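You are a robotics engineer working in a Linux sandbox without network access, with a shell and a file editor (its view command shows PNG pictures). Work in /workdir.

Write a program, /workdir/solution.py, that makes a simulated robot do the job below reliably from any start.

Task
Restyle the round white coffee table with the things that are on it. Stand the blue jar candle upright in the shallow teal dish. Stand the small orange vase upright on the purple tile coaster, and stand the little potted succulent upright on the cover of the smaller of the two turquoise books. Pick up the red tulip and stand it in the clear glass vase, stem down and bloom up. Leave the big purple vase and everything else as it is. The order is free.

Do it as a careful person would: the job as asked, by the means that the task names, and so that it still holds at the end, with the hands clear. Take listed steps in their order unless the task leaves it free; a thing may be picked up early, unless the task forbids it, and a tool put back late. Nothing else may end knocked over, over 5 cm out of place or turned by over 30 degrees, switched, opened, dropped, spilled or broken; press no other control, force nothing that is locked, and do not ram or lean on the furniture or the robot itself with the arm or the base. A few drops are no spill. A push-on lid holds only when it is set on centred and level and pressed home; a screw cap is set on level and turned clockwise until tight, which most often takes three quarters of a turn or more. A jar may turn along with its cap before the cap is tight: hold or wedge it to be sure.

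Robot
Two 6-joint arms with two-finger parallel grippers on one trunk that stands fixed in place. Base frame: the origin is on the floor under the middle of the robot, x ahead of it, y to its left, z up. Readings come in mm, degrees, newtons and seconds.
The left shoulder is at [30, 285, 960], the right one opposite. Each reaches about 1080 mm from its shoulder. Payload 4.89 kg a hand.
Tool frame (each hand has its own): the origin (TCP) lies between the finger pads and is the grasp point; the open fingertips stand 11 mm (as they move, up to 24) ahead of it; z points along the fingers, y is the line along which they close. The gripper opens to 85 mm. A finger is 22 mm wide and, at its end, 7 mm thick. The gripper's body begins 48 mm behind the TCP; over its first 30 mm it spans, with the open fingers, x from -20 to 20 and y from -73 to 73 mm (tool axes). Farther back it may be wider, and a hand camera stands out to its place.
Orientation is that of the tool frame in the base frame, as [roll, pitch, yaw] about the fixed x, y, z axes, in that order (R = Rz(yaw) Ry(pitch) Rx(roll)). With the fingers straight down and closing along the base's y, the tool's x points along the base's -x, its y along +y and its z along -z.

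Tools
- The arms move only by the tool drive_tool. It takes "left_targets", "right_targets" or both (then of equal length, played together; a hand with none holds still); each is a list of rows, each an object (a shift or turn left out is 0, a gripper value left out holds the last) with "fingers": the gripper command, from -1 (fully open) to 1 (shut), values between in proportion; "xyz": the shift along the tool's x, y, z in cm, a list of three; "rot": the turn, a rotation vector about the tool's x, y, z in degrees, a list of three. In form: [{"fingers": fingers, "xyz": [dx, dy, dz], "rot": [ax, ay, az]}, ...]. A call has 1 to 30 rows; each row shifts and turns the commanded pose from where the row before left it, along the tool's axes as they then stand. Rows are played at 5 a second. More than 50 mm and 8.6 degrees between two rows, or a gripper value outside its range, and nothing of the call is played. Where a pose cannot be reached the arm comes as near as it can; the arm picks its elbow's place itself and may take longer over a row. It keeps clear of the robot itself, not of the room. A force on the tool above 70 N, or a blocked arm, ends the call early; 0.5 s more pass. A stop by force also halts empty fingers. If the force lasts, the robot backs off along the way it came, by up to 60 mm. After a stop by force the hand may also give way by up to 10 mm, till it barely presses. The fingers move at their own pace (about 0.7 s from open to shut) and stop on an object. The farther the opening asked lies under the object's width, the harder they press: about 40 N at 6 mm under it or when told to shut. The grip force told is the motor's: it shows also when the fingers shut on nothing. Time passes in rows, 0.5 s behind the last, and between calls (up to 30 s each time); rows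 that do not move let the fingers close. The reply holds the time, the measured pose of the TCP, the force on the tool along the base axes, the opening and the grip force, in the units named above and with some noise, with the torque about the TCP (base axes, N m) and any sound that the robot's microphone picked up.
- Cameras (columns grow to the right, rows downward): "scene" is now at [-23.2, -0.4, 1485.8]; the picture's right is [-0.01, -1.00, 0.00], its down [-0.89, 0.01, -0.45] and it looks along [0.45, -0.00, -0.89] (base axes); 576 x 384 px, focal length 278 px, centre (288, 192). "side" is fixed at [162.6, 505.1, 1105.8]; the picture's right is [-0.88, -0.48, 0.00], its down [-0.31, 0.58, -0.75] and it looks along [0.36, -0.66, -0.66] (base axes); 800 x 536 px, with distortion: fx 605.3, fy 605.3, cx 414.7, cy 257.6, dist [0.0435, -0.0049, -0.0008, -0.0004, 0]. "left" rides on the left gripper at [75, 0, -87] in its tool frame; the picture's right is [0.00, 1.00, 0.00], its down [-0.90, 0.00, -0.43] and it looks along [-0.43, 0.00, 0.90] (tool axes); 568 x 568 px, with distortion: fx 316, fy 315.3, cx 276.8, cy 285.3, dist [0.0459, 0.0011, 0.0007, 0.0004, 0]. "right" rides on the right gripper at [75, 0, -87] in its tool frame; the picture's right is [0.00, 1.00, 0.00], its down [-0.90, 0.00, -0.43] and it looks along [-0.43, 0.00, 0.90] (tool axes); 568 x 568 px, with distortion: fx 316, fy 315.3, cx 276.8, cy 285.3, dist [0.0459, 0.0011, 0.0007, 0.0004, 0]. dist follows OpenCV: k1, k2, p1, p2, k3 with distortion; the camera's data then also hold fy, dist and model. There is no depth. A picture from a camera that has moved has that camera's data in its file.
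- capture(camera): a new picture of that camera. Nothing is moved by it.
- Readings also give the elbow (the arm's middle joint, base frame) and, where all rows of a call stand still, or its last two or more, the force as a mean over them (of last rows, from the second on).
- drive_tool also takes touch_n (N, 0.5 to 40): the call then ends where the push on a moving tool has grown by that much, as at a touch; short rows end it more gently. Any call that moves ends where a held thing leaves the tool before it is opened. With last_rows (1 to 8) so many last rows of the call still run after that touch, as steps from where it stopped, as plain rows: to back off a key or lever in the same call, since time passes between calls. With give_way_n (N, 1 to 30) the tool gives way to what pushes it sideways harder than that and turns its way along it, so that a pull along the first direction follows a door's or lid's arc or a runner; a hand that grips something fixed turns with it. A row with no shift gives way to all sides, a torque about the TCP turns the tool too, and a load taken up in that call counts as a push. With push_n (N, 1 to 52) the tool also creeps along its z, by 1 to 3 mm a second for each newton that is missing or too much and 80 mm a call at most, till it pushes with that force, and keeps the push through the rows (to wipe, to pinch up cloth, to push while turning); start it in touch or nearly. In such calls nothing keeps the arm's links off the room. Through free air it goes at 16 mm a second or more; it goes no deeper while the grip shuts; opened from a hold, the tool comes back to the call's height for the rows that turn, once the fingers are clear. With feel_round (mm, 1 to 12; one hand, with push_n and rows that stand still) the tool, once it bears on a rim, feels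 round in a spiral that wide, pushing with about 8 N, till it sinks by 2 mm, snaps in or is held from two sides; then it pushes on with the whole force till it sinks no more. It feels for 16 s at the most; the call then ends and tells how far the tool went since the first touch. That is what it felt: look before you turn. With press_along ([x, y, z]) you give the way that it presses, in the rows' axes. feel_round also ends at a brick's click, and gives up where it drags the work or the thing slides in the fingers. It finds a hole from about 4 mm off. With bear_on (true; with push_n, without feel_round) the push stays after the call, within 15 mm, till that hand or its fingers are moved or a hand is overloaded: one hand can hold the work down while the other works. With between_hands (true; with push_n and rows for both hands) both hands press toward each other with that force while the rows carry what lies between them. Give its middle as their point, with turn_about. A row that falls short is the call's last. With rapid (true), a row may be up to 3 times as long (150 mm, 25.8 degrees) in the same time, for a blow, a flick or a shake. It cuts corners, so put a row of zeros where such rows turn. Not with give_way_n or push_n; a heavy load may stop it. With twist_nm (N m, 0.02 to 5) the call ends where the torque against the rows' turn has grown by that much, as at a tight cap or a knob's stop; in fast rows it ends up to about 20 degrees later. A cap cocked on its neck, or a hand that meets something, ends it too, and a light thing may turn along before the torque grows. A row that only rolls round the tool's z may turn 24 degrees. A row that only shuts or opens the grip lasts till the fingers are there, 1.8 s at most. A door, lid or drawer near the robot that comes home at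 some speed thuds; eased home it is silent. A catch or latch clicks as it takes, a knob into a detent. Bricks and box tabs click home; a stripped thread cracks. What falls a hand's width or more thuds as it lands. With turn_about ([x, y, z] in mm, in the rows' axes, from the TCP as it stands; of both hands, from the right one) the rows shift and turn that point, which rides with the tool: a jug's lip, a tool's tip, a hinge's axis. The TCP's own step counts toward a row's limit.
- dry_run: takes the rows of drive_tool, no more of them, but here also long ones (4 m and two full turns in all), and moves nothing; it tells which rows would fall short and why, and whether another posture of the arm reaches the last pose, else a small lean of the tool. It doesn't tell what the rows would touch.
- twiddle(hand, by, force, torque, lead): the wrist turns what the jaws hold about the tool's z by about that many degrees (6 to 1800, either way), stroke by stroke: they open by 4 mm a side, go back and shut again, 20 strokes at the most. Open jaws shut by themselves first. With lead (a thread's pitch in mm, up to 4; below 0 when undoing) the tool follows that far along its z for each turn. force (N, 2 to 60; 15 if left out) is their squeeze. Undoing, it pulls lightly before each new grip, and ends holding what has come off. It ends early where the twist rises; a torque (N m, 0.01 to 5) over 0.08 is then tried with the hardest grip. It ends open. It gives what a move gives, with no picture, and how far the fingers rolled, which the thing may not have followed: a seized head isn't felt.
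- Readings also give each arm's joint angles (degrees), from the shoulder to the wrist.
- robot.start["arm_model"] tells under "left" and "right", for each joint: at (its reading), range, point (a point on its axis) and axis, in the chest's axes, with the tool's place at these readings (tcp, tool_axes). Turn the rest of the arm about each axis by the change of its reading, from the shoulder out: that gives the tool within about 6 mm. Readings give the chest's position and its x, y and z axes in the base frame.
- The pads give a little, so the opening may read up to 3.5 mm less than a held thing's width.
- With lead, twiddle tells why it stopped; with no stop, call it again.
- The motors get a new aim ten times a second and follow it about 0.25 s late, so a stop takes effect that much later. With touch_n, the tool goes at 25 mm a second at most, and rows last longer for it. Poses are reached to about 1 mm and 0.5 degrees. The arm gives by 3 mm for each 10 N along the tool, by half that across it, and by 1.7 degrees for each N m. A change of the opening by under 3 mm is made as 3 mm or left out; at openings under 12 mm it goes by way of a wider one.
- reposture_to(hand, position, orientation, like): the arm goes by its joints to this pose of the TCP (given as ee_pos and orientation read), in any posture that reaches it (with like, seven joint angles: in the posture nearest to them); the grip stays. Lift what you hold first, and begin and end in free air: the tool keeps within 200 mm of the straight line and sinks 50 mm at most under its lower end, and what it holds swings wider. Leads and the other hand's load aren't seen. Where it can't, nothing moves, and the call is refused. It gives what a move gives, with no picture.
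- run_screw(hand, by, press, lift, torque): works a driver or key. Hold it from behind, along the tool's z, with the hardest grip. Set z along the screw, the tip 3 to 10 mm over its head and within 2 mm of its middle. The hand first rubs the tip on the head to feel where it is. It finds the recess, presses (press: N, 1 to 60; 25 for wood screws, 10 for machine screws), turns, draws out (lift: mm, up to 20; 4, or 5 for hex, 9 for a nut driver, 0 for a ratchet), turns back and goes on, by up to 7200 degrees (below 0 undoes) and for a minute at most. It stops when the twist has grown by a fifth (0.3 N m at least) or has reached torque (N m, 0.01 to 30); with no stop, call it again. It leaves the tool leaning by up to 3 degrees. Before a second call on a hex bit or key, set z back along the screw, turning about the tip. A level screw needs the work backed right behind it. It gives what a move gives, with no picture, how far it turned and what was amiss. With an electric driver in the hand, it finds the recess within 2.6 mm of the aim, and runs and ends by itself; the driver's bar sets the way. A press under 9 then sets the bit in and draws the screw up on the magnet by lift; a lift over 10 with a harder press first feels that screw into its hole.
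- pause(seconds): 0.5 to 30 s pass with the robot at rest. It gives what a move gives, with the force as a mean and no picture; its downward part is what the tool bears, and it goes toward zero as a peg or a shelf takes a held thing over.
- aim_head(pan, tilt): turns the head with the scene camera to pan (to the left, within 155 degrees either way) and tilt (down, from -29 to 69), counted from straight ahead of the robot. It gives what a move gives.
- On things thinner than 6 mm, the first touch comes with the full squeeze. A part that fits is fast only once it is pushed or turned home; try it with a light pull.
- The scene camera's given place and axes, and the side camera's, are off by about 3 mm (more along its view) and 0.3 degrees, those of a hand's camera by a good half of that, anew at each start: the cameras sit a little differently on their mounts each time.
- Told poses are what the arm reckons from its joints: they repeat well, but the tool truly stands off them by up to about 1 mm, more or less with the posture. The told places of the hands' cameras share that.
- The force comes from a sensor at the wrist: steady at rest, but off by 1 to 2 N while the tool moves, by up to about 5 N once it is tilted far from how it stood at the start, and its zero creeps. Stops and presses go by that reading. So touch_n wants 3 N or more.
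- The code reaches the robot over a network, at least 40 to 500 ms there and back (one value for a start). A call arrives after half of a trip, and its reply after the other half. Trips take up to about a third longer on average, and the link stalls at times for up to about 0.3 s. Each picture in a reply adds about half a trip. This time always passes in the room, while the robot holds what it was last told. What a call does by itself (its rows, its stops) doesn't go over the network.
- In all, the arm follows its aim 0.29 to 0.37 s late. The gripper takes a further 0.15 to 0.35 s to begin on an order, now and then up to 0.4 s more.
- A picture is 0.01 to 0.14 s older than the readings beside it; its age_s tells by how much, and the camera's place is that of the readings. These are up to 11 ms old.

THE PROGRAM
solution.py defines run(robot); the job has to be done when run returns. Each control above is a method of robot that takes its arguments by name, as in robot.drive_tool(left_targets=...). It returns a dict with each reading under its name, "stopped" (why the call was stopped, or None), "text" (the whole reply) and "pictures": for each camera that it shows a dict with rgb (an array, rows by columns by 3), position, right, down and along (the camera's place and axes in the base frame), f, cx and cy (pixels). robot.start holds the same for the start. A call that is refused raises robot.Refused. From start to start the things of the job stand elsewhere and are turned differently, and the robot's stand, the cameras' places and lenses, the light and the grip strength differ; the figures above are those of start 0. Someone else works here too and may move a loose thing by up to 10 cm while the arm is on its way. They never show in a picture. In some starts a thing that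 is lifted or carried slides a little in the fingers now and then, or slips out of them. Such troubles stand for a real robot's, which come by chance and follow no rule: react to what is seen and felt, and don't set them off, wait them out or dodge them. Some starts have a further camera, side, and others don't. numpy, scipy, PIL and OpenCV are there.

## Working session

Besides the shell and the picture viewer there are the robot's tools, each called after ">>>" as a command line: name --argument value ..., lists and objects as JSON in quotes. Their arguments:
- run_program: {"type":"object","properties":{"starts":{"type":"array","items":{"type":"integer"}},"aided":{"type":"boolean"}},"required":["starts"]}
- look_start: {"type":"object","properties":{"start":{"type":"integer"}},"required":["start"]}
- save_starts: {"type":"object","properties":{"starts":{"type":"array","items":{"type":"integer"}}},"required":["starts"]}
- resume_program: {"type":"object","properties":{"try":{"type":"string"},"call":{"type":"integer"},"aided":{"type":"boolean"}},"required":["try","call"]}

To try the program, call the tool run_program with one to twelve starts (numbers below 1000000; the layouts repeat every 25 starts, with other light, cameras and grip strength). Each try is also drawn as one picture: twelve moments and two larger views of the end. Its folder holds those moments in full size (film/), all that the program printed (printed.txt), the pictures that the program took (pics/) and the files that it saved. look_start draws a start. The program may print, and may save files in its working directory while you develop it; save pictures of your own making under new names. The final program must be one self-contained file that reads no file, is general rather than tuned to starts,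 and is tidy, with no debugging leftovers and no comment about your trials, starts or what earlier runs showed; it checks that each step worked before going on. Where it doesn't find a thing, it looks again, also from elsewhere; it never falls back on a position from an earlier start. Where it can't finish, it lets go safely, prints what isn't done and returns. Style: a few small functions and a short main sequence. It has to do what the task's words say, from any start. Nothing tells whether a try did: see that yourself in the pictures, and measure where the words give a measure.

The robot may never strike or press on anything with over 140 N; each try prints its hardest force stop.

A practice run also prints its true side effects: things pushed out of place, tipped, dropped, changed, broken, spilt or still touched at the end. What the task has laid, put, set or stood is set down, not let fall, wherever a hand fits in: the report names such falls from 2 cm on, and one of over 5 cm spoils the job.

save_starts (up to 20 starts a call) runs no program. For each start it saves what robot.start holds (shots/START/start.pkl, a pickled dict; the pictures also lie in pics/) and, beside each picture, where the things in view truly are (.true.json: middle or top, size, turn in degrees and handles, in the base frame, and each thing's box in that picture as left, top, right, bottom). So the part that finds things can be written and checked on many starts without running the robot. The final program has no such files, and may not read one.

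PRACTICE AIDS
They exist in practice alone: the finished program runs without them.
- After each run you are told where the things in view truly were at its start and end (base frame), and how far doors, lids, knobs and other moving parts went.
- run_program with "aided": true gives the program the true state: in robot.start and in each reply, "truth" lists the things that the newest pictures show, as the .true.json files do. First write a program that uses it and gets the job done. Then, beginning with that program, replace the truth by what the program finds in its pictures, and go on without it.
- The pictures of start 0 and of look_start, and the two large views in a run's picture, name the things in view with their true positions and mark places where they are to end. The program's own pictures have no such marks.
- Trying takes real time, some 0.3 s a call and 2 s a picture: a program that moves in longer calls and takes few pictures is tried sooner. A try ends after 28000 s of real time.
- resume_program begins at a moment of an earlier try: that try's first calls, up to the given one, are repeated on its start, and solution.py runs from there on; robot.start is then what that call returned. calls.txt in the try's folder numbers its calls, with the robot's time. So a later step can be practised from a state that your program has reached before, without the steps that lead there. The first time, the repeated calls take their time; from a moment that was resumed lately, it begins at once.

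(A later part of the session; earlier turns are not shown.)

```bash
cd /workdir && cat src/40_vision.py
```

```text
# ---------------------------------------------------------------- seeing

def lathe(profile, middle):
    """Points on a turned shape, from (height, radius) pairs."""
    around = heading(np.arange(0, 360, 12.0))
    return np.vstack([radius * around + (height - middle) * UP for height, radius in profile])


def cuboid(x, y, z):
    return np.array(np.meshgrid(x, y, z), float).reshape(3, -1).T


def strand(corners, count):
    """Points along a line through (x, z) corners."""
    x, z = np.array(corners, float).T
    along = np.linspace(z[0], z[-1], count)
    return np.stack([np.interp(along, z, x), np.zeros(count), along], -1)


# Colours as ranges of hue, saturation and value.
COLOURS = {
    'orange': ((12, 33), (0.42, 2), (0.25, 2)), 'red': ((-14, 13), (0.38, 2), (0.2, 2)),
    'violet': ((222, 268), (0.13, 2), (0.1, 2)), 'purple': ((268, 312), (0.3, 2), (0.1, 2)),
    'teal': ((174, 192), (0.33, 2), (0.25, 2)), 'cover': ((190, 208), (0.42, 2), (0.25, 2)),
    'blue': ((186, 214), (0.14, 0.56), (0.3, 2)), 'green': ((68, 118), (0.27, 2), (0.15, 2)),
    'sage': ((112, 182), (0.1, 0.6), (-1, 0.62)), 'white': ((-200, 200), (-1, 0.19), (0.36, 2)),
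}
EGG = [(1, 17), (10, 29), (20, 36.2), (30, 40.2), (41, 42.1), (52, 41.7), (64, 38.6), (76, 33.1),
       (86, 26.3), (96.5, 15)]
POT = [(0, 32), (6, 35), (40, 40.7), (65.3, 41.3)]
BLOOM = [(120, 4), (128, 14), (146, 19.5), (162, 18), (178, 10)]
STEM = [(2, -180), (-6, -130), (-11, -80), (-13, -30), (-12, 20), (-6, 70), (1, 120)]
# Each thing is a list of parts around its middle: (kind, colour, weight, points). An 'area' is a
# convex patch of that colour, 'dots' lie on the colour, and the outline of an 'edge' or a 'line'
# only has to show as a step or as a thin stroke.
MODELS = {
    'table': [('area', 'white', 1, lathe([(0, TABLE_RADIUS)], 0))],
    'purple vase': [('area', 'purple', 1, lathe([(0, 41), (150, 79), (185, 85), (212, 76),
                                                 (238, 35)], 138))],
    'big book': [('area', 'cover', 1, cuboid([-147.5, 147.5], [-112.5, 112.5], [17]))],
    'book': [('dots', 'cover', 0.3, cuboid([-115, -40, 40, 115], [-80, 80], [9])),
             ('edge', None, 2, cuboid([-125, 125], [-90, 90], [9])),
             ('edge', None, 1, cuboid([-125, 125], [-90, 90], [-9, 9]))],
    'dish': [('area', 'teal', 1, lathe([(18, 68), (30, 71)], 15.5))],
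    'coaster': [('area', 'violet', 2, lathe([(0, 53.5), (12, 53.5)], 6)),
                ('area', 'red', 1, lathe([(12, 16)], 6))],
    'glass': [('line', None, 2, lathe([(219, 53.5)], 110)),
              ('line', None, 1, lathe([(0, 42), (140, 44)], 110))],
    'orange vase': [('area', 'orange', 1, lathe(EGG, 48))],
    'candle': [('area', 'blue', 2, lathe([(1, 35.3), (85, 38)], 42.5)),
               ('edge', None, 1, lathe([(85, 34)], 42.5))],
    'succulent': [('area', 'sage', 1, lathe([(66, 30), (73, 34), (88, 21), (102, 7)], 52.5)),
                  ('edge', None, 2, lathe(POT, 52.5))],
    'bloom': [('area', 'red', 1, lathe(BLOOM, 150))],
    'tulip': [('area', 'red', 1, lathe(BLOOM, 0)),
              ('dots', 'green', 2, strand(STEM, 40)),
              ('dots', 'green', 0.4, np.vstack([strand([(-20, 0), (-27, 50), (-28, 100)], 8),
                                                strand([(0, 25), (16, 50), (28, 75)], 8)]))],
}


def band(values, low, high, soft):
    return np.clip(np.minimum(values - low, high - values) / soft + 0.5, 0, 1)


class View:
    """One picture, freed of distortion, with the camera's place and what the robot hides."""

    def __init__(self, picture, eye, axes):
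        self.eye, self.axes, self.layers = eye, axes, {}
        self.focal = np.array([picture['f'], picture.get('fy', picture['f'])])
        self.centre = np.array([picture['cx'], picture['cy']]) - 0.5
        matrix = np.vstack([np.column_stack([np.diag(self.focal), self.centre]), UP])
        lens = np.array(picture.get('dist', np.zeros(5)), float)
        self.rgb = cv2.undistort(picture['rgb'], matrix, lens).astype(np.float32) / 255
        filled = cv2.undistort(np.ones(self.rgb.shape[:2], np.float32), matrix, lens)
        self.open = cv2.erode(filled, np.ones((9, 9)), borderValue=0)

    def project(self, points):
        local = (points - self.eye) @ self.axes.T
        return local[..., :2] / np.maximum(local[..., 2:], 5) * self.focal + self.centre

    def scale(self, point):
        """Pixels to the millimetre at that point."""
        return self.focal[0] / length(point - self.eye)

    def hide(self, points):
        """Leave the convex shape with these corners out of account."""
        points = points[(points - self.eye) @ self.axes[2] > 10]
        if len(points):
            cv2.fillConvexPoly(self.open, cv2.convexHull(self.project(points).astype(np.int32)), 0)

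    def behind(self, shapes):
        """A copy of the view with these convex shapes hidden."""
        view = copy.copy(self)
        view.open = self.open.copy()
        for points in shapes:
            view.hide(points)
        return view

    def layer(self, colour, blur):
        """How much each pixel is of that colour (the picture itself for None), blurred."""
        if (colour, blur) not in self.layers:
            if blur:
                image = cv2.GaussianBlur(self.layer(colour, 0), (0, 0), blur)
            elif colour is None:
                image = self.rgb
            else:
                hsv = cv2.cvtColor(cv2.GaussianBlur(self.rgb, (0, 0), 0.6), cv2.COLOR_RGB2HSV)
                (low, high), saturation, value = COLOURS[colour]
                image = (band(abs(wrap(hsv[..., 0] - (low + high) / 2)), -9, (high - low) / 2, 4)
                         * band(hsv[..., 1], *saturation, 0.1) * band(hsv[..., 2], *value, 0.12))
            self.layers[colour, blur] = image
        return self.layers[colour, blur]


def sample(image, pixels):
    return cv2.remap(image, pixels.astype(np.float32), None, cv2.INTER_LINEAR)


def off_centre(picture):
    """How far a hand camera truly sits to the side, from the mirror line of the open fingers."""
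    view = View(picture, CAMERA_PLACE, CAMERA_AXES)
    sides = np.broadcast_arrays(11.0, np.arange(-620, 621) / 10, np.arange(-28.0, 10)[:, None])
    grey = sample(np.sqrt(view.layer(None, 0.8).mean(-1)), view.project(np.stack(sides, -1)))
    slope = np.tanh(150 * np.gradient(grey, axis=1))
    middles, finger = np.arange(560, 681), np.arange(380, 550)
    likeness = [-(slope[:, middle + finger] * slope[:, middle - finger]).mean() for middle in middles]
    return (620 - middles[np.argmax(likeness)]) / 10


def outline(pixels, count=48):
    """Evenly spaced points, with outward normals, on the convex hull of each set of pixels."""
    ways = heading(np.arange(0, 360, 7.5))[:, :2].astype(np.float32)
    rows = np.arange(len(pixels))[:, None]
    corners = pixels[rows, (ways @ pixels.astype(np.float32).transpose(0, 2, 1)).argmax(-1)]
    sides = np.roll(corners, -1, 1) - corners
    sizes = length(sides) + 1e-6
    ends = np.cumsum(sizes, 1)
    marks = ends[:, -1:] * (np.arange(count) + 0.5) / count
    k = (ends[:, None, :] < marks[:, :, None]).sum(-1)
    along = sides[rows, k] / sizes[rows, k, None]
    points = corners[rows, k] + along * (marks - ends[rows, k] + sizes[rows, k])[..., None]
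    return points, along[..., ::-1] * [1, -1]


def ridge(image, points, across):
    """How much each point stands out from both of its neighbours, from 0 to 1."""
    on = sample(image, points)
    height = ((on - sample(image, points + across)) * (on - sample(image, points - across))).sum(-1)
    height = np.sqrt(np.maximum(height, 0))
    return height / (height + 0.05)


def part_evidence(view, kind, colour, pixels, blur):
    """How well the picture bears out a part at each of its test points, and those points."""
    if kind == 'dots':
        return 1.3 * sample(view.layer(colour, blur), pixels), pixels
    points, normals = outline(pixels)
    if kind == 'line':
        image = view.layer(None, 0.8)
        return ridge(image, points, 3 * normals) - ridge(image, points, 3 * normals[..., ::-1] * [1, -1]), points
    inner, outer = points - 1.2 * blur * normals, points + 1.2 * blur * normals
    step = length(sample(view.layer(None, blur), inner) - sample(view.layer(None, blur), outer))
    edge = step / (step + 0.1)
    if kind == 'edge':
        return edge, points
    layer, core = view.layer(colour, blur), 0.65 * points + 0.35 * points.mean(1, keepdims=True)
    inside = sample(layer, inner)
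    return 0.6 * (inside - sample(layer, outer)) + 0.25 * sample(layer, core) + 0.4 * edge * inside, points


def turn_of(pose):
    return Rotation.from_euler('xyz', pose[..., 3:], degrees=True).as_matrix()


def placed(points, pose):
    """A thing's own points in the base frame; its pose is [x, y, z, roll, pitch, yaw]."""
    return pose[..., None, :3] + points @ np.swapaxes(turn_of(pose), -1, -2)


def match(views, name, poses, grain):
    """How well the thing fits the pictures at each pose, from 0 to about 1; near views count most."""
    total, seen, most = 0, 0, 0
    for view in views:
        scale = view.scale(poses[:, :3].mean(0))
        most = max(most, scale * sum(part[2] for part in MODELS[name]))
        for kind, colour, weight, points in MODELS[name]:
            blur = max(grain, 2.5 * (kind == 'dots')) * scale
            blur = float(0.8 * 2 ** np.round(np.log2(max(blur / 0.8, 1))))
            evidence, at = part_evidence(view, kind, colour, view.project(placed(points, poses)), blur)
            visible = sample(view.open, at)
            total = total + scale * weight * (evidence * visible).mean(1)
            seen = seen + scale * weight * visible.mean(1)
    return total / (seen + 0.1 * most)


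def tint(views, name, poses):
    """A quick measure of how much of the thing's colours the pictures show at each pose."""
    total = np.zeros(len(poses))
    for kind, colour, weight, points in MODELS[name]:
        few = points[np.linspace(0, len(points) - 1, 12).astype(int)]
        few = placed((few + points.mean(0)) / 2 if kind == 'area' else few, poses)
        for view in views if colour else []:
            total += weight * sample(view.layer(colour, 3.2), view.project(few)).mean(1)
    return total


def in_batches(score, poses):
    return np.concatenate([score(part) for part in np.array_split(poses, len(poses) // 2000 + 1)])


def refine(views, name, pose, spread):
    """The best pose near this one, by the cross-entropy method, and how well it fits."""
    rng, spread = np.random.default_rng(0), np.array(spread, float)
    count = 30 * np.count_nonzero(spread)
    best, covariance = np.array(pose, float), np.diag(spread ** 2)
    for grain in (4, 3, 3, 3, 1.5, 1.5, 1.5, 0.7, 0.7, 0.7):
        poses = rng.multivariate_normal(best, covariance, count)
        poses[:, spread == 0], poses[0] = best[spread == 0], best
        elite = poses[np.argsort(-match(views, name, poses, grain))[:count // 7]]
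        best = (elite[0] + elite.mean(0)) / 2
        covariance = 0.35 * covariance + 0.9 * np.cov(elite.T)
    return best, match(views, name, best[None], 0.7)[0]


def search(views, name, guesses, spread):
    """Refine the few best of many guessed poses."""
    if name != 'glass':
        colours = in_batches(lambda part: tint(views, name, part), guesses)
        guesses = guesses[np.argsort(-colours)[:9000 if name == 'book' else 1500]]
    scores, results = in_batches(lambda part: match(views, name, part, 4), guesses), []
    for _ in range(3):
        top = guesses[scores.argmax()]
        results.append(refine(views, name, top, spread))
        scores[length(guesses[:, :3] - top[:3]) + length(wrap(guesses[:, 3:] - top[3:])) < 25] = -1
    return max(results, key=lambda result: result[1])


def grid(centre, radius, step, z, turns=((0, 0, 0),)):
    """Poses on a level disc, with each of the given turns."""
    steps = np.arange(-(radius // step), radius // step + 1) * step
    spots = cuboid(steps, steps, [0])
    spots = spots[length(spots) <= radius] + [centre[0], centre[1], z]
    return np.vstack([np.hstack([spots, np.tile(turn, (len(spots), 1))]) for turn in turns])
```

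```bash
cd /workdir && cat src/42_bot.py src/45_scene.py
```

```text
# ---------------------------------------------------------------- the robot

class Arms:
    """The robot's hands and cameras, its last readings, and what each hand was last told."""

    def __init__(self, robot):
        self.robot, self.reply = robot, robot.start
        self.aim = {hand: self.frame(hand) for hand in SIDE}
        self.side_shift = {hand: off_centre(robot.start['pictures'][hand]) for hand in SIDE}

    def frame(self, hand):
        turn = Rotation.from_euler('xyz', self.reply[hand + '_orientation'], degrees=True)
        return np.array(self.reply[hand + '_ee_pos'], float), turn

    def pose(self, hand, frame=None):
        position, turn = frame or self.frame(hand)
        x, y, z = turn.as_matrix().T
        yaw, pitch = np.degrees([np.arctan2(-y[0], y[1]), np.arctan2(-x[2], -z[2])])
        return unwound(hand, [*position, yaw, pitch])

    def width(self, hand):
        return self.reply[hand + '_gripper_width']

    def follow(self, hand, path, step=40.0, **options):
        """Drive along the poses in rows of about `step` mm; tells why it stopped, if it did."""
        path = np.vstack([self.pose(hand, self.aim[hand]), path])
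        path[:, 3] = np.unwrap(path[:, 3], period=360)
        moves = np.diff(path, axis=0)
        effort = np.maximum(length(moves[:, :3]) / step, length(moves[:, 3:]) / min(7, step / 4))
        marks = np.concatenate([[0], np.cumsum(effort + 1e-6)])
        stops = np.linspace(0, marks[-1], int(marks[-1]) + 2)[1:]
        poses = np.stack([np.interp(stops, marks, column) for column in path.T], -1)
        for first in range(0, len(poses), 30):
            rows = [self.row(hand, pose) for pose in poses[first:first + 30]]
            self.reply = self.robot.drive_tool(**{hand + '_targets': rows}, **options)
            if not self.reply['stopped'] and length(self.frame(hand)[0] - self.aim[hand][0]) > 8:
                return 'the %s arm fell short' % hand
            self.aim[hand] = self.frame(hand)
            if self.reply['stopped']:
                return self.reply['stopped']
        return None

    def row(self, hand, pose):
        position, turn = self.aim[hand]
        new_turn = Rotation.from_matrix(tool_axes(pose).T)
        self.aim[hand] = pose[:3], new_turn
        return {'xyz': (turn.inv().apply(pose[:3] - position) / 10).tolist(),
                'rot': (turn.inv() * new_turn).as_rotvec(degrees=True).tolist()}

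    def set_jaws(self, hand, opening):
        self.reply = self.robot.drive_tool(**{hand + '_targets': [{'fingers': 1 - opening / 42.5}]})

    def pause(self, seconds):
        self.reply = self.robot.pause(seconds=seconds)

    def look(self, *cameras):
        """New views from these cameras, with the robot's own parts left out of account."""
        views = []
        for camera in cameras:
            picture = self.robot.capture(camera=camera)['pictures'][camera]
            if camera in SIDE:
                position, turn = self.frame(camera)
                eye = position + turn.apply(CAMERA_PLACE + [0, self.side_shift[camera], 0])
                view = View(picture, eye, turn.apply(CAMERA_AXES))
            else:
                axes = np.array([picture[axis] for axis in ('right', 'down', 'along')], float)
                view = View(picture, np.array(picture['position'], float), axes)
            views.append(view.behind(part for hand in SIDE for part in self.parts(hand, hand != camera)))
        return views

    def parts(self, hand, whole):
        """Convex shapes that cover the fingers and the palm, or the whole forearm too."""
        position, turn = self.frame(hand)
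        half, reach = self.width(hand) / 2, 0.15 * (85 - self.width(hand))
        shapes = [cuboid([-30, 22], [-45, 45], [-75, -48])]
        for side in (-1, 1):
            shapes.append(cuboid([-12, 12], side * (half + np.array([-1, 13])), [reach - 28, reach + 12]))
            shapes.append(np.vstack([cuboid([-20, 20], side * (half + np.array([2, 22])), [reach - 24]),
                                     cuboid([-20, 20], [12 * side, 72 * side], [-62])]))
        shapes = [position + turn.apply(shape) for shape in shapes]
        if whole:
            ball = lathe([(-0.95, 0.3), (-0.5, 0.87), (0, 1), (0.5, 0.87), (0.95, 0.3)], 0)
            shapes += [position + turn.apply(spot) + radius * ball for *spot, radius in HAND_BALLS[2:]]
            shapes += [spot + 56 * ball for spot in arm_balls(hand, self.pose(hand))[0]]
        return shapes


# ---------------------------------------------------------------- the things on the table

# For each thing, those that carry others first: half its height, and the fit that shows it is there.
THINGS = {
    'table': (0, 0.25), 'purple vase': (138, 0.25), 'big book': (17, 0.25), 'book': (9, 0.42),
    'dish': (15.5, 0.25), 'coaster': (6, 0.22), 'glass': (110, 0.17), 'orange vase': (48, 0.25),
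    'candle': (42.5, 0.25), 'succulent': (52.5, 0.3), 'tulip': (180, 0.3),
}
BOOKS = {'big book': (147.5, 112.5), 'book': (125, 90)}
# How far over its middle a thing carries another, and how far inside its edge that one has to stand.
SEATS = {'table': (0, 80), 'big book': (17, 42), 'book': (9, 42), 'coaster': (6, 32), 'dish': (-9.5, 56),
         'glass': (-98, 10)}
# A thing on its side: its tilts, and the height of its middle.
LYING = {'orange vase': ([-86], 42), 'candle': ([-88], 37), 'succulent': ([-79], 44), 'tulip': ([-87, 87], 19)}
POTS = ('orange vase', 'candle', 'succulent')
GOALS = {'orange vase': 'coaster', 'candle': 'dish', 'succulent': 'book', 'tulip': 'glass'}


def axis_of(pose):
    return turn_of(pose)[:, 2]


def upright(pose):
    return axis_of(pose)[2] > 0.9


class Scene:
    """Where the things are, as far as the pictures have shown."""

    def __init__(self):
        self.at, self.missing = {}, []

    def shape(self, name):
        """Blocks that cover the thing."""
        pose, middle = self.at[name], THINGS.get(name, [0])[0]
        if name == 'table':
            return [block(pose, 0, TABLE_Z, TABLE_RADIUS)]
        if name == 'bloom':
            return [block(self.at['glass'], pose[2] - 140, pose[2] + 35, 20 + length(pose[:2] - self.at['glass'][:2]))]
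        if name in BOOKS:
            return [block(pose, TABLE_Z, pose[2] + middle, 0, BOOKS[name], pose[5])]
        if not upright(pose) or name == 'tulip':
            radius = 30 if name == 'tulip' else 42
            return [block(pose, TABLE_Z, pose[2] + LYING[name][1], radius, (0, middle - radius + 5), pose[5])]
        blocks = [block(pose, pose[2] - middle + low, pose[2] - middle + high, radius)
                  for low, high, radius in STACKS[name]]
        if name == 'purple vase':
            blocks.append(block(pose[:2] + [3, 22], 700, 950, 40, (40, 140)))
        return blocks

    def obstacles(self, hand, without=None):
        """Blocks for all the things, the robot's trunk and the other hand at its rest."""
        blocks = [block((40, 0), 760, 800, half=(125, 600)), block((0, 0), 0, 800, 100),
                  block((410, -455 * SIDE[hand]), 820, 1400, 160)]
        return blocks + [part for name in self.at if name != without for part in self.shape(name)]

    def inside(self, name, spots):
        """How far each spot lies inside the thing's edge, seen from above."""
        return -distance(spots[..., :3], [self.shape(name)[0][:6] + [-1e4, 1e4]])

    def floor(self, name, spots):
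        """The height of what would carry the thing at each spot."""
        height = np.full(spots.shape[:-1], TABLE_Z)
        for base in ('big book', 'book', 'coaster', 'dish') if name in POTS else ('big book',) * (name == 'book'):
            if base in self.at:
                height = np.where(self.inside(base, spots) > 0, self.seat(base)[2], height)
        return height

    def fit(self, name, views, centre, radius):
        """The thing's best pose on the table around that centre, standing or lying, and its fit."""
        kinds = []
        if name in BOOKS:
            kinds.append((THINGS[name][0], [(0, 0, yaw) for yaw in range(0, 180, 6)], 9, 0))
        elif name != 'tulip':
            kinds.append((THINGS[name][0], [(0, 0, 0)], {'table': 20, 'glass': 5}.get(name, 8), 0))
        if name in LYING:
            tilts, height = LYING[name]
            yaws = range(0, 360, 20 if name in POTS else 8)
            kinds.append((height, [(tilt, 0, yaw) for tilt in tilts for yaw in yaws], 11, 0.04 * (name in POTS)))
        results = []
        for height, turns, step, doubt in kinds:
            guesses = grid(centre, radius, step, height, turns)
            guesses[:, 2] += self.floor(name, guesses)
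            pose, score = search(views, name, guesses, [step / 2, step / 2, 0, 0, 0, 4 * (len(turns) > 1)])
            results.append((pose, score - doubt))
        return max(results, key=lambda result: result[1])

    def find(self, name, views, anywhere=False):
        """Look for the thing near its last place, or all over the table; tells whether it is there."""
        regions = [(self.at[name], 125)] if name in self.at else []
        if name in self.at:
            views = [view.behind(self.in_front(name, view)) for view in views]
        if name == 'table':
            regions.append(((700, 0), 450))
        elif name == 'book' and 'big book' in self.at:
            regions = [(self.at['big book'], 110)]
        elif anywhere and 'table' in self.at:
            regions.append((self.at['table'], TABLE_RADIUS - 25))
        for centre, radius in regions:
            pose, score = self.fit(name, views, centre, radius)
            if score > THINGS[name][1]:
                self.at[name] = pose
                return True
        return False

    def in_front(self, name, view):
        """The outlines of the solid things between the camera and that thing."""
        return [placed(part[3], self.at[other]) for other in POTS + ('purple vase',)
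                if other != name and other in self.at
                and length(self.at[other][:3] - view.eye) < length(self.at[name][:3] - view.eye) + 20
                for part in MODELS[other]]

    def find_bloom(self, views):
        """Tell whether the tulip's bloom stands over the glass, as high as its stem is long."""
        self.at.pop('bloom', None)
        if 'glass' in self.at:
            guesses = np.vstack([grid(self.at['glass'], 130, 10, TABLE_Z + z) for z in (310, 325, 340)])
            pose, score = search(views, 'bloom', guesses, [5, 5, 5, 8, 8, 0])
            if score > 0.3 and 295 < pose[2] - TABLE_Z < 360:
                self.at['bloom'] = pose
                self.at.pop('tulip', None)
        return 'bloom' in self.at

    def seat(self, name):
        """The middle of the face on which the thing carries another."""
        return self.at[name][:3] + SEATS[name][0] * UP

    def stands_on(self, name, base):
        """Whether the thing stands upright on that base, well inside its edge."""
        foot = self.at[name][:3] - THINGS[name][0] * axis_of(self.at[name])
        return (upright(self.at[name]) and self.inside(base, foot) > SEATS[base][1]
                and abs(foot[2] - self.seat(base)[2]) < 10)

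    def done(self, name):
        if name in self.missing or GOALS[name] in self.missing:
            return False
        return 'bloom' in self.at if name == 'tulip' else self.stands_on(name, GOALS[name])
```

```bash
cd /workdir && cat src/50_task.py; cat dev.py
```

```text
# ---------------------------------------------------------------- the job

# Grips on a standing thing: (merit, pitch, how far short of its axis, height over its foot).
GRIPS = {
    'orange vase': [(8, 45, 2, 46), (6, 35, 3, 47), (4, -35, -3, 47), (6, -45, -2, 46), (-6, 20, 1, 50)],
    'candle': [(3, 0, 0, 55), (4, 15, 0, 55), (4, 30, 0, 56), (-15, 45, 0, 61), (0, -15, 0, 55),
               (0, -30, 0, 56), (-18, -45, 0, 61)],
    'succulent': [(8, 45, 0, 55), (5, 53, 0, 53), (5, 35, 0, 57), (0, 20, 0, 60), (-3, 0, 0, 60), (3, -35, 0, 57),
                  (6, -45, 0, 55), (6, -60, 0, 50)],
    'tulip': [(4, 55, 6, 278), (0, 45, 6, 278), (0, 65, 6, 278)],
}
# The jaws' opening on the way in, and the least and most that they read when they hold the thing.
JAWS = {'orange vase': (85, 79, 85), 'candle': (85, 70, 79), 'succulent': (85, 78, 84.5), 'tulip': (24, 2, 14)}
# Stations on the way to a grip: (back along the fingers, up).
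APPROACH = [(90, 60), (90, 0), (45, 0), (0, 0)]
# Places from which the left hand sees the table; the first is where it rests.
LOOKOUTS = [(450, 400, 900, -55, 27), (420, 170, 960, -20, 20), (540, 520, 900, -80, 27)]
TRIES = 5


def lookout(hand, index=0):
    return np.array(LOOKOUTS[index], float) * [1, SIDE[hand], 1, SIDE[hand], 1]


def survey(arms, scene):
    """Find all the things, and look from elsewhere too while one is missing."""
    def seek(names):
        return [name for name in names if not (name == 'tulip' and scene.find_bloom(views))
                and not scene.find(name, views, anywhere=True)]

    views = arms.look('scene', *SIDE)
    scene.missing = seek(THINGS)
    for hand, index in [(hand, index) for index in (1, 2) for hand in SIDE]:
        if scene.missing:
            arms.follow(hand, [lookout(hand, index)])
            views += arms.look(hand)
            arms.follow(hand, [lookout(hand)])
            scene.missing = seek(scene.missing)


def travel(arms, scene, hand, pose):
    """Bring an empty hand to the pose, round all that is in the way."""
    if length(arms.pose(hand) - pose) > 3:
        stop = arms.follow(hand, find_path(hand, arms.pose(hand), pose, scene.obstacles(hand)))
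        if stop:
            raise Trouble(stop)


def grip_poses(name, pose, grip, yaws):
    """The tool poses that hold a thing with that grip, one for each heading."""
    _, pitch, short, height = grip
    axis, ahead = axis_of(pose), heading(yaws)
    tilt = np.arctan2(ahead @ axis, axis[2])[:, None]
    points = pose[:3] + (height - THINGS[name][0]) * axis - short * (np.cos(tilt) * ahead - np.sin(tilt) * UP)
    return np.column_stack([points, yaws, pitch - np.degrees(tilt)])


def headings(pose):
    """The headings from which level jaws can close across the thing's axis."""
    x, y, _ = axis_of(pose)
    return np.arange(-180.0, 180, 10) if upright(pose) else np.degrees(np.arctan2(y, x)) + np.array([0, 180])


def hover(name, pose):
    """The pose over a goal from which a load can sink straight into it."""
    return shifted(pose, up=255 if name == 'tulip' else 60)


def glance(name, pose):
    """The same, tilted where that is needed for the hand camera to see the goal."""
    return hover(name, pose) - [0, 0, 0, 0, 30 * (name == 'tulip')]


class Transfer:
    """One attempt to bring one thing to its goal."""

    def __init__(self, arms, scene, name, attempt):
        self.arms, self.scene, self.name, self.goal = arms, scene, name, GOALS[name]
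        self.rng, self.whim = np.random.default_rng(attempt), 4.0 * attempt
        self.hand = self.grip = self.pick = self.place = self.offset = self.origin = self.hold = None

    def spot(self, offset):
        """The place for the thing's foot, that far off the goal's middle."""
        return self.scene.seat(self.goal) + offset

    def choose(self):
        """Choose a way to the goal or, if no hand has one, to a free place on the table near it."""
        self.goal, offsets = GOALS[self.name], [(0, 0, 0)]
        if self.goal == 'book':
            offsets += [(x, y, 0) for x, y in ((-30, 0), (-20, -30), (-20, 30), (-35, -55), (-35, 55))]
        best = max(self.ways(np.array(offsets, float), np.zeros(3)), key=lambda way: way[0], default=None)
        if best is None and self.name in POTS:
            wish, self.goal = self.spot(0) - self.scene.at['table'][:3], 'table'
            offsets = grid((0, 0), TABLE_RADIUS - 110, 50, 0)[:, :3]
            best = max(self.ways(offsets, wish), key=lambda way: way[0], default=None)
        if best is None:
            raise Trouble('there is no room to take it or to set it down')
        self.hand, self.grip, self.offset, self.pick, self.place = best[1:]

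    def ways(self, offsets, wish):
        """For each hand, grip and free spot, the two headings that leave most room at both ends."""
        name, start = self.name, self.scene.at[self.name]
        others = [part for other in self.scene.at if other not in (name, self.goal)
                  for part in self.scene.shape(other)]
        level = self.spot(0)[2] + 5
        others = [part[:6] + [0, 1e4] for part in others if part[6] < level + 100 and part[7] > level]
        free = offsets[distance(self.spot(offsets), others) > (50 if self.goal == 'table' else 40)]
        for hand, grip in [(hand, grip) for hand in SIDE for grip in GRIPS[name]]:
            blocks = self.scene.obstacles(hand, name)
            picks = unwound(hand, grip_poses(name, start, grip, headings(start)))
            stations = [shifted(picks, *station) for station in APPROACH + [(0, 40)]]
            before = np.minimum(clearance(hand, np.array(stations), blocks).min(0), 30)[:, None]
            for offset in free:
                end = np.r_[self.spot(offset) + THINGS[name][0] * UP, 0, 0, 0]
                places = unwound(hand, grip_poses(name, end, grip, headings(end)))
                stations = [shifted(places, *station) for station in APPROACH]
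                stations += [hover(name, places), glance(name, places)]
                after = np.minimum(clearance(hand, np.array(stations), blocks).min(0), 30)
                least = np.minimum(before, after)
                merit = before + after + 2 * np.minimum(least, 15) - 0.03 * abs(picks[:, None, 3] - places[:, 3])
                i, j = np.unravel_index(np.where(least > 0, merit, -1e3).argmax(), merit.shape)
                if least[i, j] > 0:
                    liking = (grip[0] - 0.3 * length(offset - wish) + 0.01 * SIDE[hand] * (start[1] + end[1])
                              + self.whim * self.rng.normal())
                    yield merit[i, j] + liking, hand, grip, offset, picks[i], places[j]

    def close_in(self):
        """Bring the open jaws round the thing, steered by the hand camera; tells whether they are."""
        arms, scene, hand, name = self.arms, self.scene, self.hand, self.name
        for index, station in enumerate(APPROACH):
            if not scene.find(name, arms.look(hand)):
                break
            yaws = headings(scene.at[name]) if not upright(scene.at[name]) else self.pick[3:4]
            yaws = self.pick[3] + wrap(yaws - self.pick[3])
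            aim = grip_poses(name, scene.at[name], self.grip, yaws)[abs(yaws - self.pick[3]).argmin()]
            if length(aim - self.pick) > (20 if index < 2 else 12):
                break
            if station == APPROACH[-1]:
                return True
            self.pick, onward = aim, shifted(aim, *APPROACH[index + 1])
            arms.follow(hand, [shifted(aim, *station), onward], step=4 if index == 2 else 10, touch_n=5)
            if length(arms.pose(hand)[:3] - onward[:3]) > 5:
                break
        arms.follow(hand, [shifted(self.pick, *station) for station in APPROACH[index::-1]], step=12)
        return False

    def take(self):
        """Go to the thing, wherever it is by now, and shut the jaws on it."""
        arms, scene = self.arms, self.scene
        for _ in range(3):
            self.choose()
            for other in SIDE:
                if other != self.hand:
                    travel(arms, scene, other, lookout(other))
            travel(arms, scene, self.hand, shifted(self.pick, *APPROACH[0]))
            opening, least, most = JAWS[self.name]
            arms.set_jaws(self.hand, opening)
            if self.close_in():
                self.origin = scene.at[self.name][:3] * [1, 1, 0] + scene.floor(self.name, scene.at[self.name]) * UP
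                self.note_hold(scene.at[self.name])
                arms.set_jaws(self.hand, 0)
                if not least < arms.width(self.hand) < most:
                    self.hold = None
                    raise Trouble('the jaws did not close on it as they should')
                return
        raise Trouble('the jaws could not be brought round it')

    def note_hold(self, pose):
        position, turn = self.arms.frame(self.hand)
        self.hold = turn.inv().apply(pose[:3] - position), turn.inv().as_matrix() @ turn_of(pose)
        self.scene.at[self.name] = pose

    def check_hold(self, views):
        """See how the thing now sits in the jaws; tells how far it has slid."""
        position, turn = self.arms.frame(self.hand)
        angles = Rotation.from_matrix(turn.as_matrix() @ self.hold[1]).as_euler('xyz', degrees=True)
        expected = np.r_[position + turn.apply(self.hold[0]), angles]
        guesses = expected - np.outer(np.arange(-4, 40, 4), [0, 0, 1, 0, 0, 0])
        pose, score = search(views, self.name, guesses, [3, 3, 3, 0, 0, 0] if self.name in POTS else [3, 3, 3, 4, 4, 4])
        self.note_hold(pose if score > 0.2 else expected)
        return length(self.scene.at[self.name][:3] - expected[:3])

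    def move(self, path, step, **options):
        """Move with the load; tells whether a touch ended the move."""
        stop = self.arms.follow(self.hand, path, step, **options)
        if stop:
            self.arms.pause(1)
        if self.arms.width(self.hand) < 0.6 * JAWS[self.name][1]:
            self.hold = None
            raise Trouble('it slipped out of the jaws')
        if stop and not options:
            raise Trouble(stop)
        return bool(stop)

    def carry(self, pose):
        middle, axis = THINGS[self.name][0], self.hold[1][:, 2]
        if self.name in POTS:
            balls = [(*(self.hold[0] + along * axis), 42) for along in (30 - middle, 10)]
        else:
            balls = [(*(self.hold[0] + along * axis), 22) for along in range(-165, 166, 55)]
        blocks = self.scene.obstacles(self.hand, self.name)
        self.move(find_path(self.hand, self.arms.pose(self.hand), pose, blocks, FINGER_BALLS + balls, True), 25)

    def standing(self, spot, yaw):
        """The tool pose in which the load stands upright with its foot at that spot."""
        axis, middle = self.hold[1][:, 2], THINGS[self.name][0]
        pose = np.array([0, 0, 0, yaw, np.degrees(np.arctan2(-axis[0], -axis[2]))])
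        foot, above = [(self.hold[0] + (height - middle) * axis) @ tool_axes(pose) for height in (0, 60)]
        pose[:3] = spot - [above[0], above[1], foot[2]]
        return pose

    def lower(self, pose):
        """Sink toward the pose until the load is felt to rest on something."""
        return (self.move([shifted(pose, up=12)], 5, touch_n=5)
                or self.move([shifted(pose, up=-12)], 1.5, touch_n=3.5))

    def look_at_goal(self):
        views = self.arms.look('scene', *SIDE)
        self.check_hold(views)
        return self.scene.find(self.goal, views)

    def deliver(self):
        """Carry the load over its goal, wherever that is by now, and set it down there."""
        name = self.name
        for _ in range(4):
            pose = self.standing(self.spot(self.offset), self.place[3])
            self.carry(glance(name, pose))
            if not self.look_at_goal():
                raise Trouble('the %s is not to be seen' % self.goal)
            aim = self.standing(self.spot(self.offset), self.place[3])
            if length(aim[:2] - pose[:2]) > 25:
                continue
            self.move([hover(name, aim)], 15)
            touched = self.lower(aim)
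            self.look_at_goal()
            if touched and self.scene.stands_on(name, self.goal):
                self.hold = None
                return
            self.move([hover(name, aim)], 15)
        raise Trouble('it did not come to rest on the %s' % self.goal)

    def put_back(self):
        """Set the load down where it was taken from."""
        self.carry(shifted(self.pick, up=50))
        self.check_hold(self.arms.look(self.hand))
        if not self.lower(self.pick):
            self.move([shifted(self.pick, up=-40)], 1.5, touch_n=3.5)

    def withdraw(self):
        """Open the hand and draw it back as far as there is room."""
        self.arms.set_jaws(self.hand, 85)
        here, blocks = self.arms.pose(self.hand), self.scene.obstacles(self.hand, self.name)
        for back, up in APPROACH[-2::-1]:
            if clearance(self.hand, shifted(here, back, up), blocks) < -3:
                break
            self.arms.follow(self.hand, [shifted(here, back, up)], 6 if back < 50 else 20)

    def perform(self):
        self.take()
        self.move([shifted(self.arms.pose(self.hand), up=40)], 10)
        if self.check_hold(self.arms.look('scene', *SIDE)) > (18 if self.name in POTS else 45):
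            raise Trouble('it has slid too far in the jaws')
        self.deliver()

    def finish(self):
        """Let go safely, whatever has happened, and bring the hands to their rests."""
        if self.hold:
            try:
                self.put_back()
            except Trouble:
                if self.hold:
                    here = self.arms.pose(self.hand)
                    self.arms.follow(self.hand, [shifted(here, up=TABLE_Z - here[2])], 3, touch_n=4)
        if self.origin is not None:
            self.withdraw()
        for hand in SIDE:
            travel(self.arms, self.scene, hand, lookout(hand))
            if self.arms.width(hand) < 80:
                self.arms.set_jaws(hand, 85)


def attempt(step, name):
    try:
        step()
    except Trouble as trouble:
        print('%s: %s' % (name, trouble))


def run(robot):
    arms, scene, tries = Arms(robot), Scene(), dict.fromkeys(GOALS, 0)
    for hand in SIDE:
        arms.follow(hand, [lookout(hand)])
    while True:
        survey(arms, scene)
        undone = [name for name in GOALS if not scene.done(name)]
        name = next((name for name in undone if tries[name] < TRIES), None)
        if name is None:
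            break
        if not {name, GOALS[name]} & set(scene.missing) and {'table', 'purple vase', 'glass'} <= set(scene.at):
            transfer = Transfer(arms, scene, name, tries[name])
            attempt(transfer.perform, name)
            attempt(transfer.finish, name)
        tries[name] += 1
    print('Not done: ' + ', '.join(undone) if undone else 'All four things stand in their places.')

import pickle as _pk, time as _tm, traceback as _tb
np.set_printoptions(suppress=True,precision=1,linewidth=220)
_print=print
def log(*a):
    with open('log.txt','a') as f: f.write(' '.join(('%.2f'%x if isinstance(x,(float,np.floating)) else str(x)) for x in a)+'\n')
def print(*a): log('PRINT',*a)
_N={'orange vase':'small orange vase','candle':'jar candle','succulent':'succulent','dish':'teal dish','coaster':'tile coaster','glass':'glass vase','purple vase':'purple vase','book':'Sea Glass book','big book':'Coastal Houses book','tulip':'red tulip','bloom':'red tulip'}
_S={'k':0,'truth':{},'calls':0}
class _R:
    def __init__(s,r): s.r=r; s.start=r.start; s.Refused=r.Refused
    def __getattr__(s,n):
        def f(**k):
            o=getattr(s.r,n)(**k); _S['calls']+=1; _S['last']=o
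            for t in o.get('truth',[]):
                if 'centre' in t: _S['truth'][t['name']]=t
            h=[l for l in o['text'].split('\n') if 'heard' in l]
            if h: log('      SOUND',h)
            return o
        return f
def _err(name,pose):
    t=_S['truth'].get(_N.get(name))
    if not t: return ''
    e=pose[:3]-t['centre']; return 'err %s tilt %s%s'%(e,t['tilt'],' BIG' if length(e)>9 and name!='bloom' else '')
_look=Arms.look
def _l(self,*cams):
    out=[]
    for c in cams:
        v=_look(self,c)[0]; _S['k']+=1; v.k=_S['k']; out.append(v)
        _pk.dump(dict(pic=_S['last']['pictures'][c],eye=v.eye,axes=v.axes,open=(v.open*255).astype(np.uint8),truth=dict(_S['truth']),reply={k:x for k,x in self.reply.items() if k not in('pictures','truth')}),open('%03d_%s.pkl'%(v.k,c),'wb'))
    return out
Arms.look=_l
_fit=Scene.fit
def _f(self,name,views,centre,radius):
    t0=_tm.process_time(); p,s=_fit(self,name,views,centre,radius); e=_err(name,p)
    if len(views)==1 or not _S.get('survey') or 'BIG' in e or s<THINGS[name][1]+.06 or (name in POTS and not upright(p)): log('    fit',name,[v.k for v in views],p,s,e,'r%d'%radius)
    return p,s
Scene.fit=_f
_sv=survey
def survey(arms,scene):
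    _S['survey']=1; t0=_tm.process_time(); _sv(arms,scene); _S['survey']=0
    log('SURVEY t',arms.reply['time'],'pic',_S['k'],'cpu %.0f'%(_tm.process_time()-t0),'missing',scene.missing,'done',[n for n in GOALS if scene.done(n)],scene.at.get('bloom',''))
    _pk.dump(dict(scene.at),open('%03d_scene_at.pk'%_S['k'],'wb'))
_fo=Arms.follow
def _g(self,hand,path,step=40.0,**o):
    s=_fo(self,hand,path,step,**o); r=self.reply
    log('  #%d'%_S['calls'],r['time'],hand[0],self.pose(hand),'F',r[hand+'_wrist_force'],'w',r[hand+'_gripper_width'],('STOP '+s[:75]) if s else ''); return s
Arms.follow=_g
_sj=Arms.set_jaws
def _j(self,hand,o): _sj(self,hand,o); log('  #%d'%_S['calls'],'jaws',o,'->',self.width(hand),self.reply[hand+'_grasp_force'],self.reply[hand+'_wrist_force'])
Arms.set_jaws=_j
_ch=Transfer.choose
def _c(self): _ch(self); log('CHOOSE',self.name,self.goal,self.hand,self.grip,self.offset,self.pick,self.place)
Transfer.choose=_c
_hold=Transfer.check_hold
def _h(self,views):
    d=_hold(self,views); p=self.scene.at[self.name]
    log('    hold',self.name,[v.k for v in views],'slid',d,p,match(views,self.name,p[None],.7)[0],_err(self.name,p)); return d
Transfer.check_hold=_h
_run=run
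def run(robot):
    t0=_tm.time()
    try: _run(_R(robot))
    except Exception: log(_tb.format_exc()); raise
    finally: log('END real %.0f cpu %.0f'%(_tm.time()-t0,_tm.process_time()))
```

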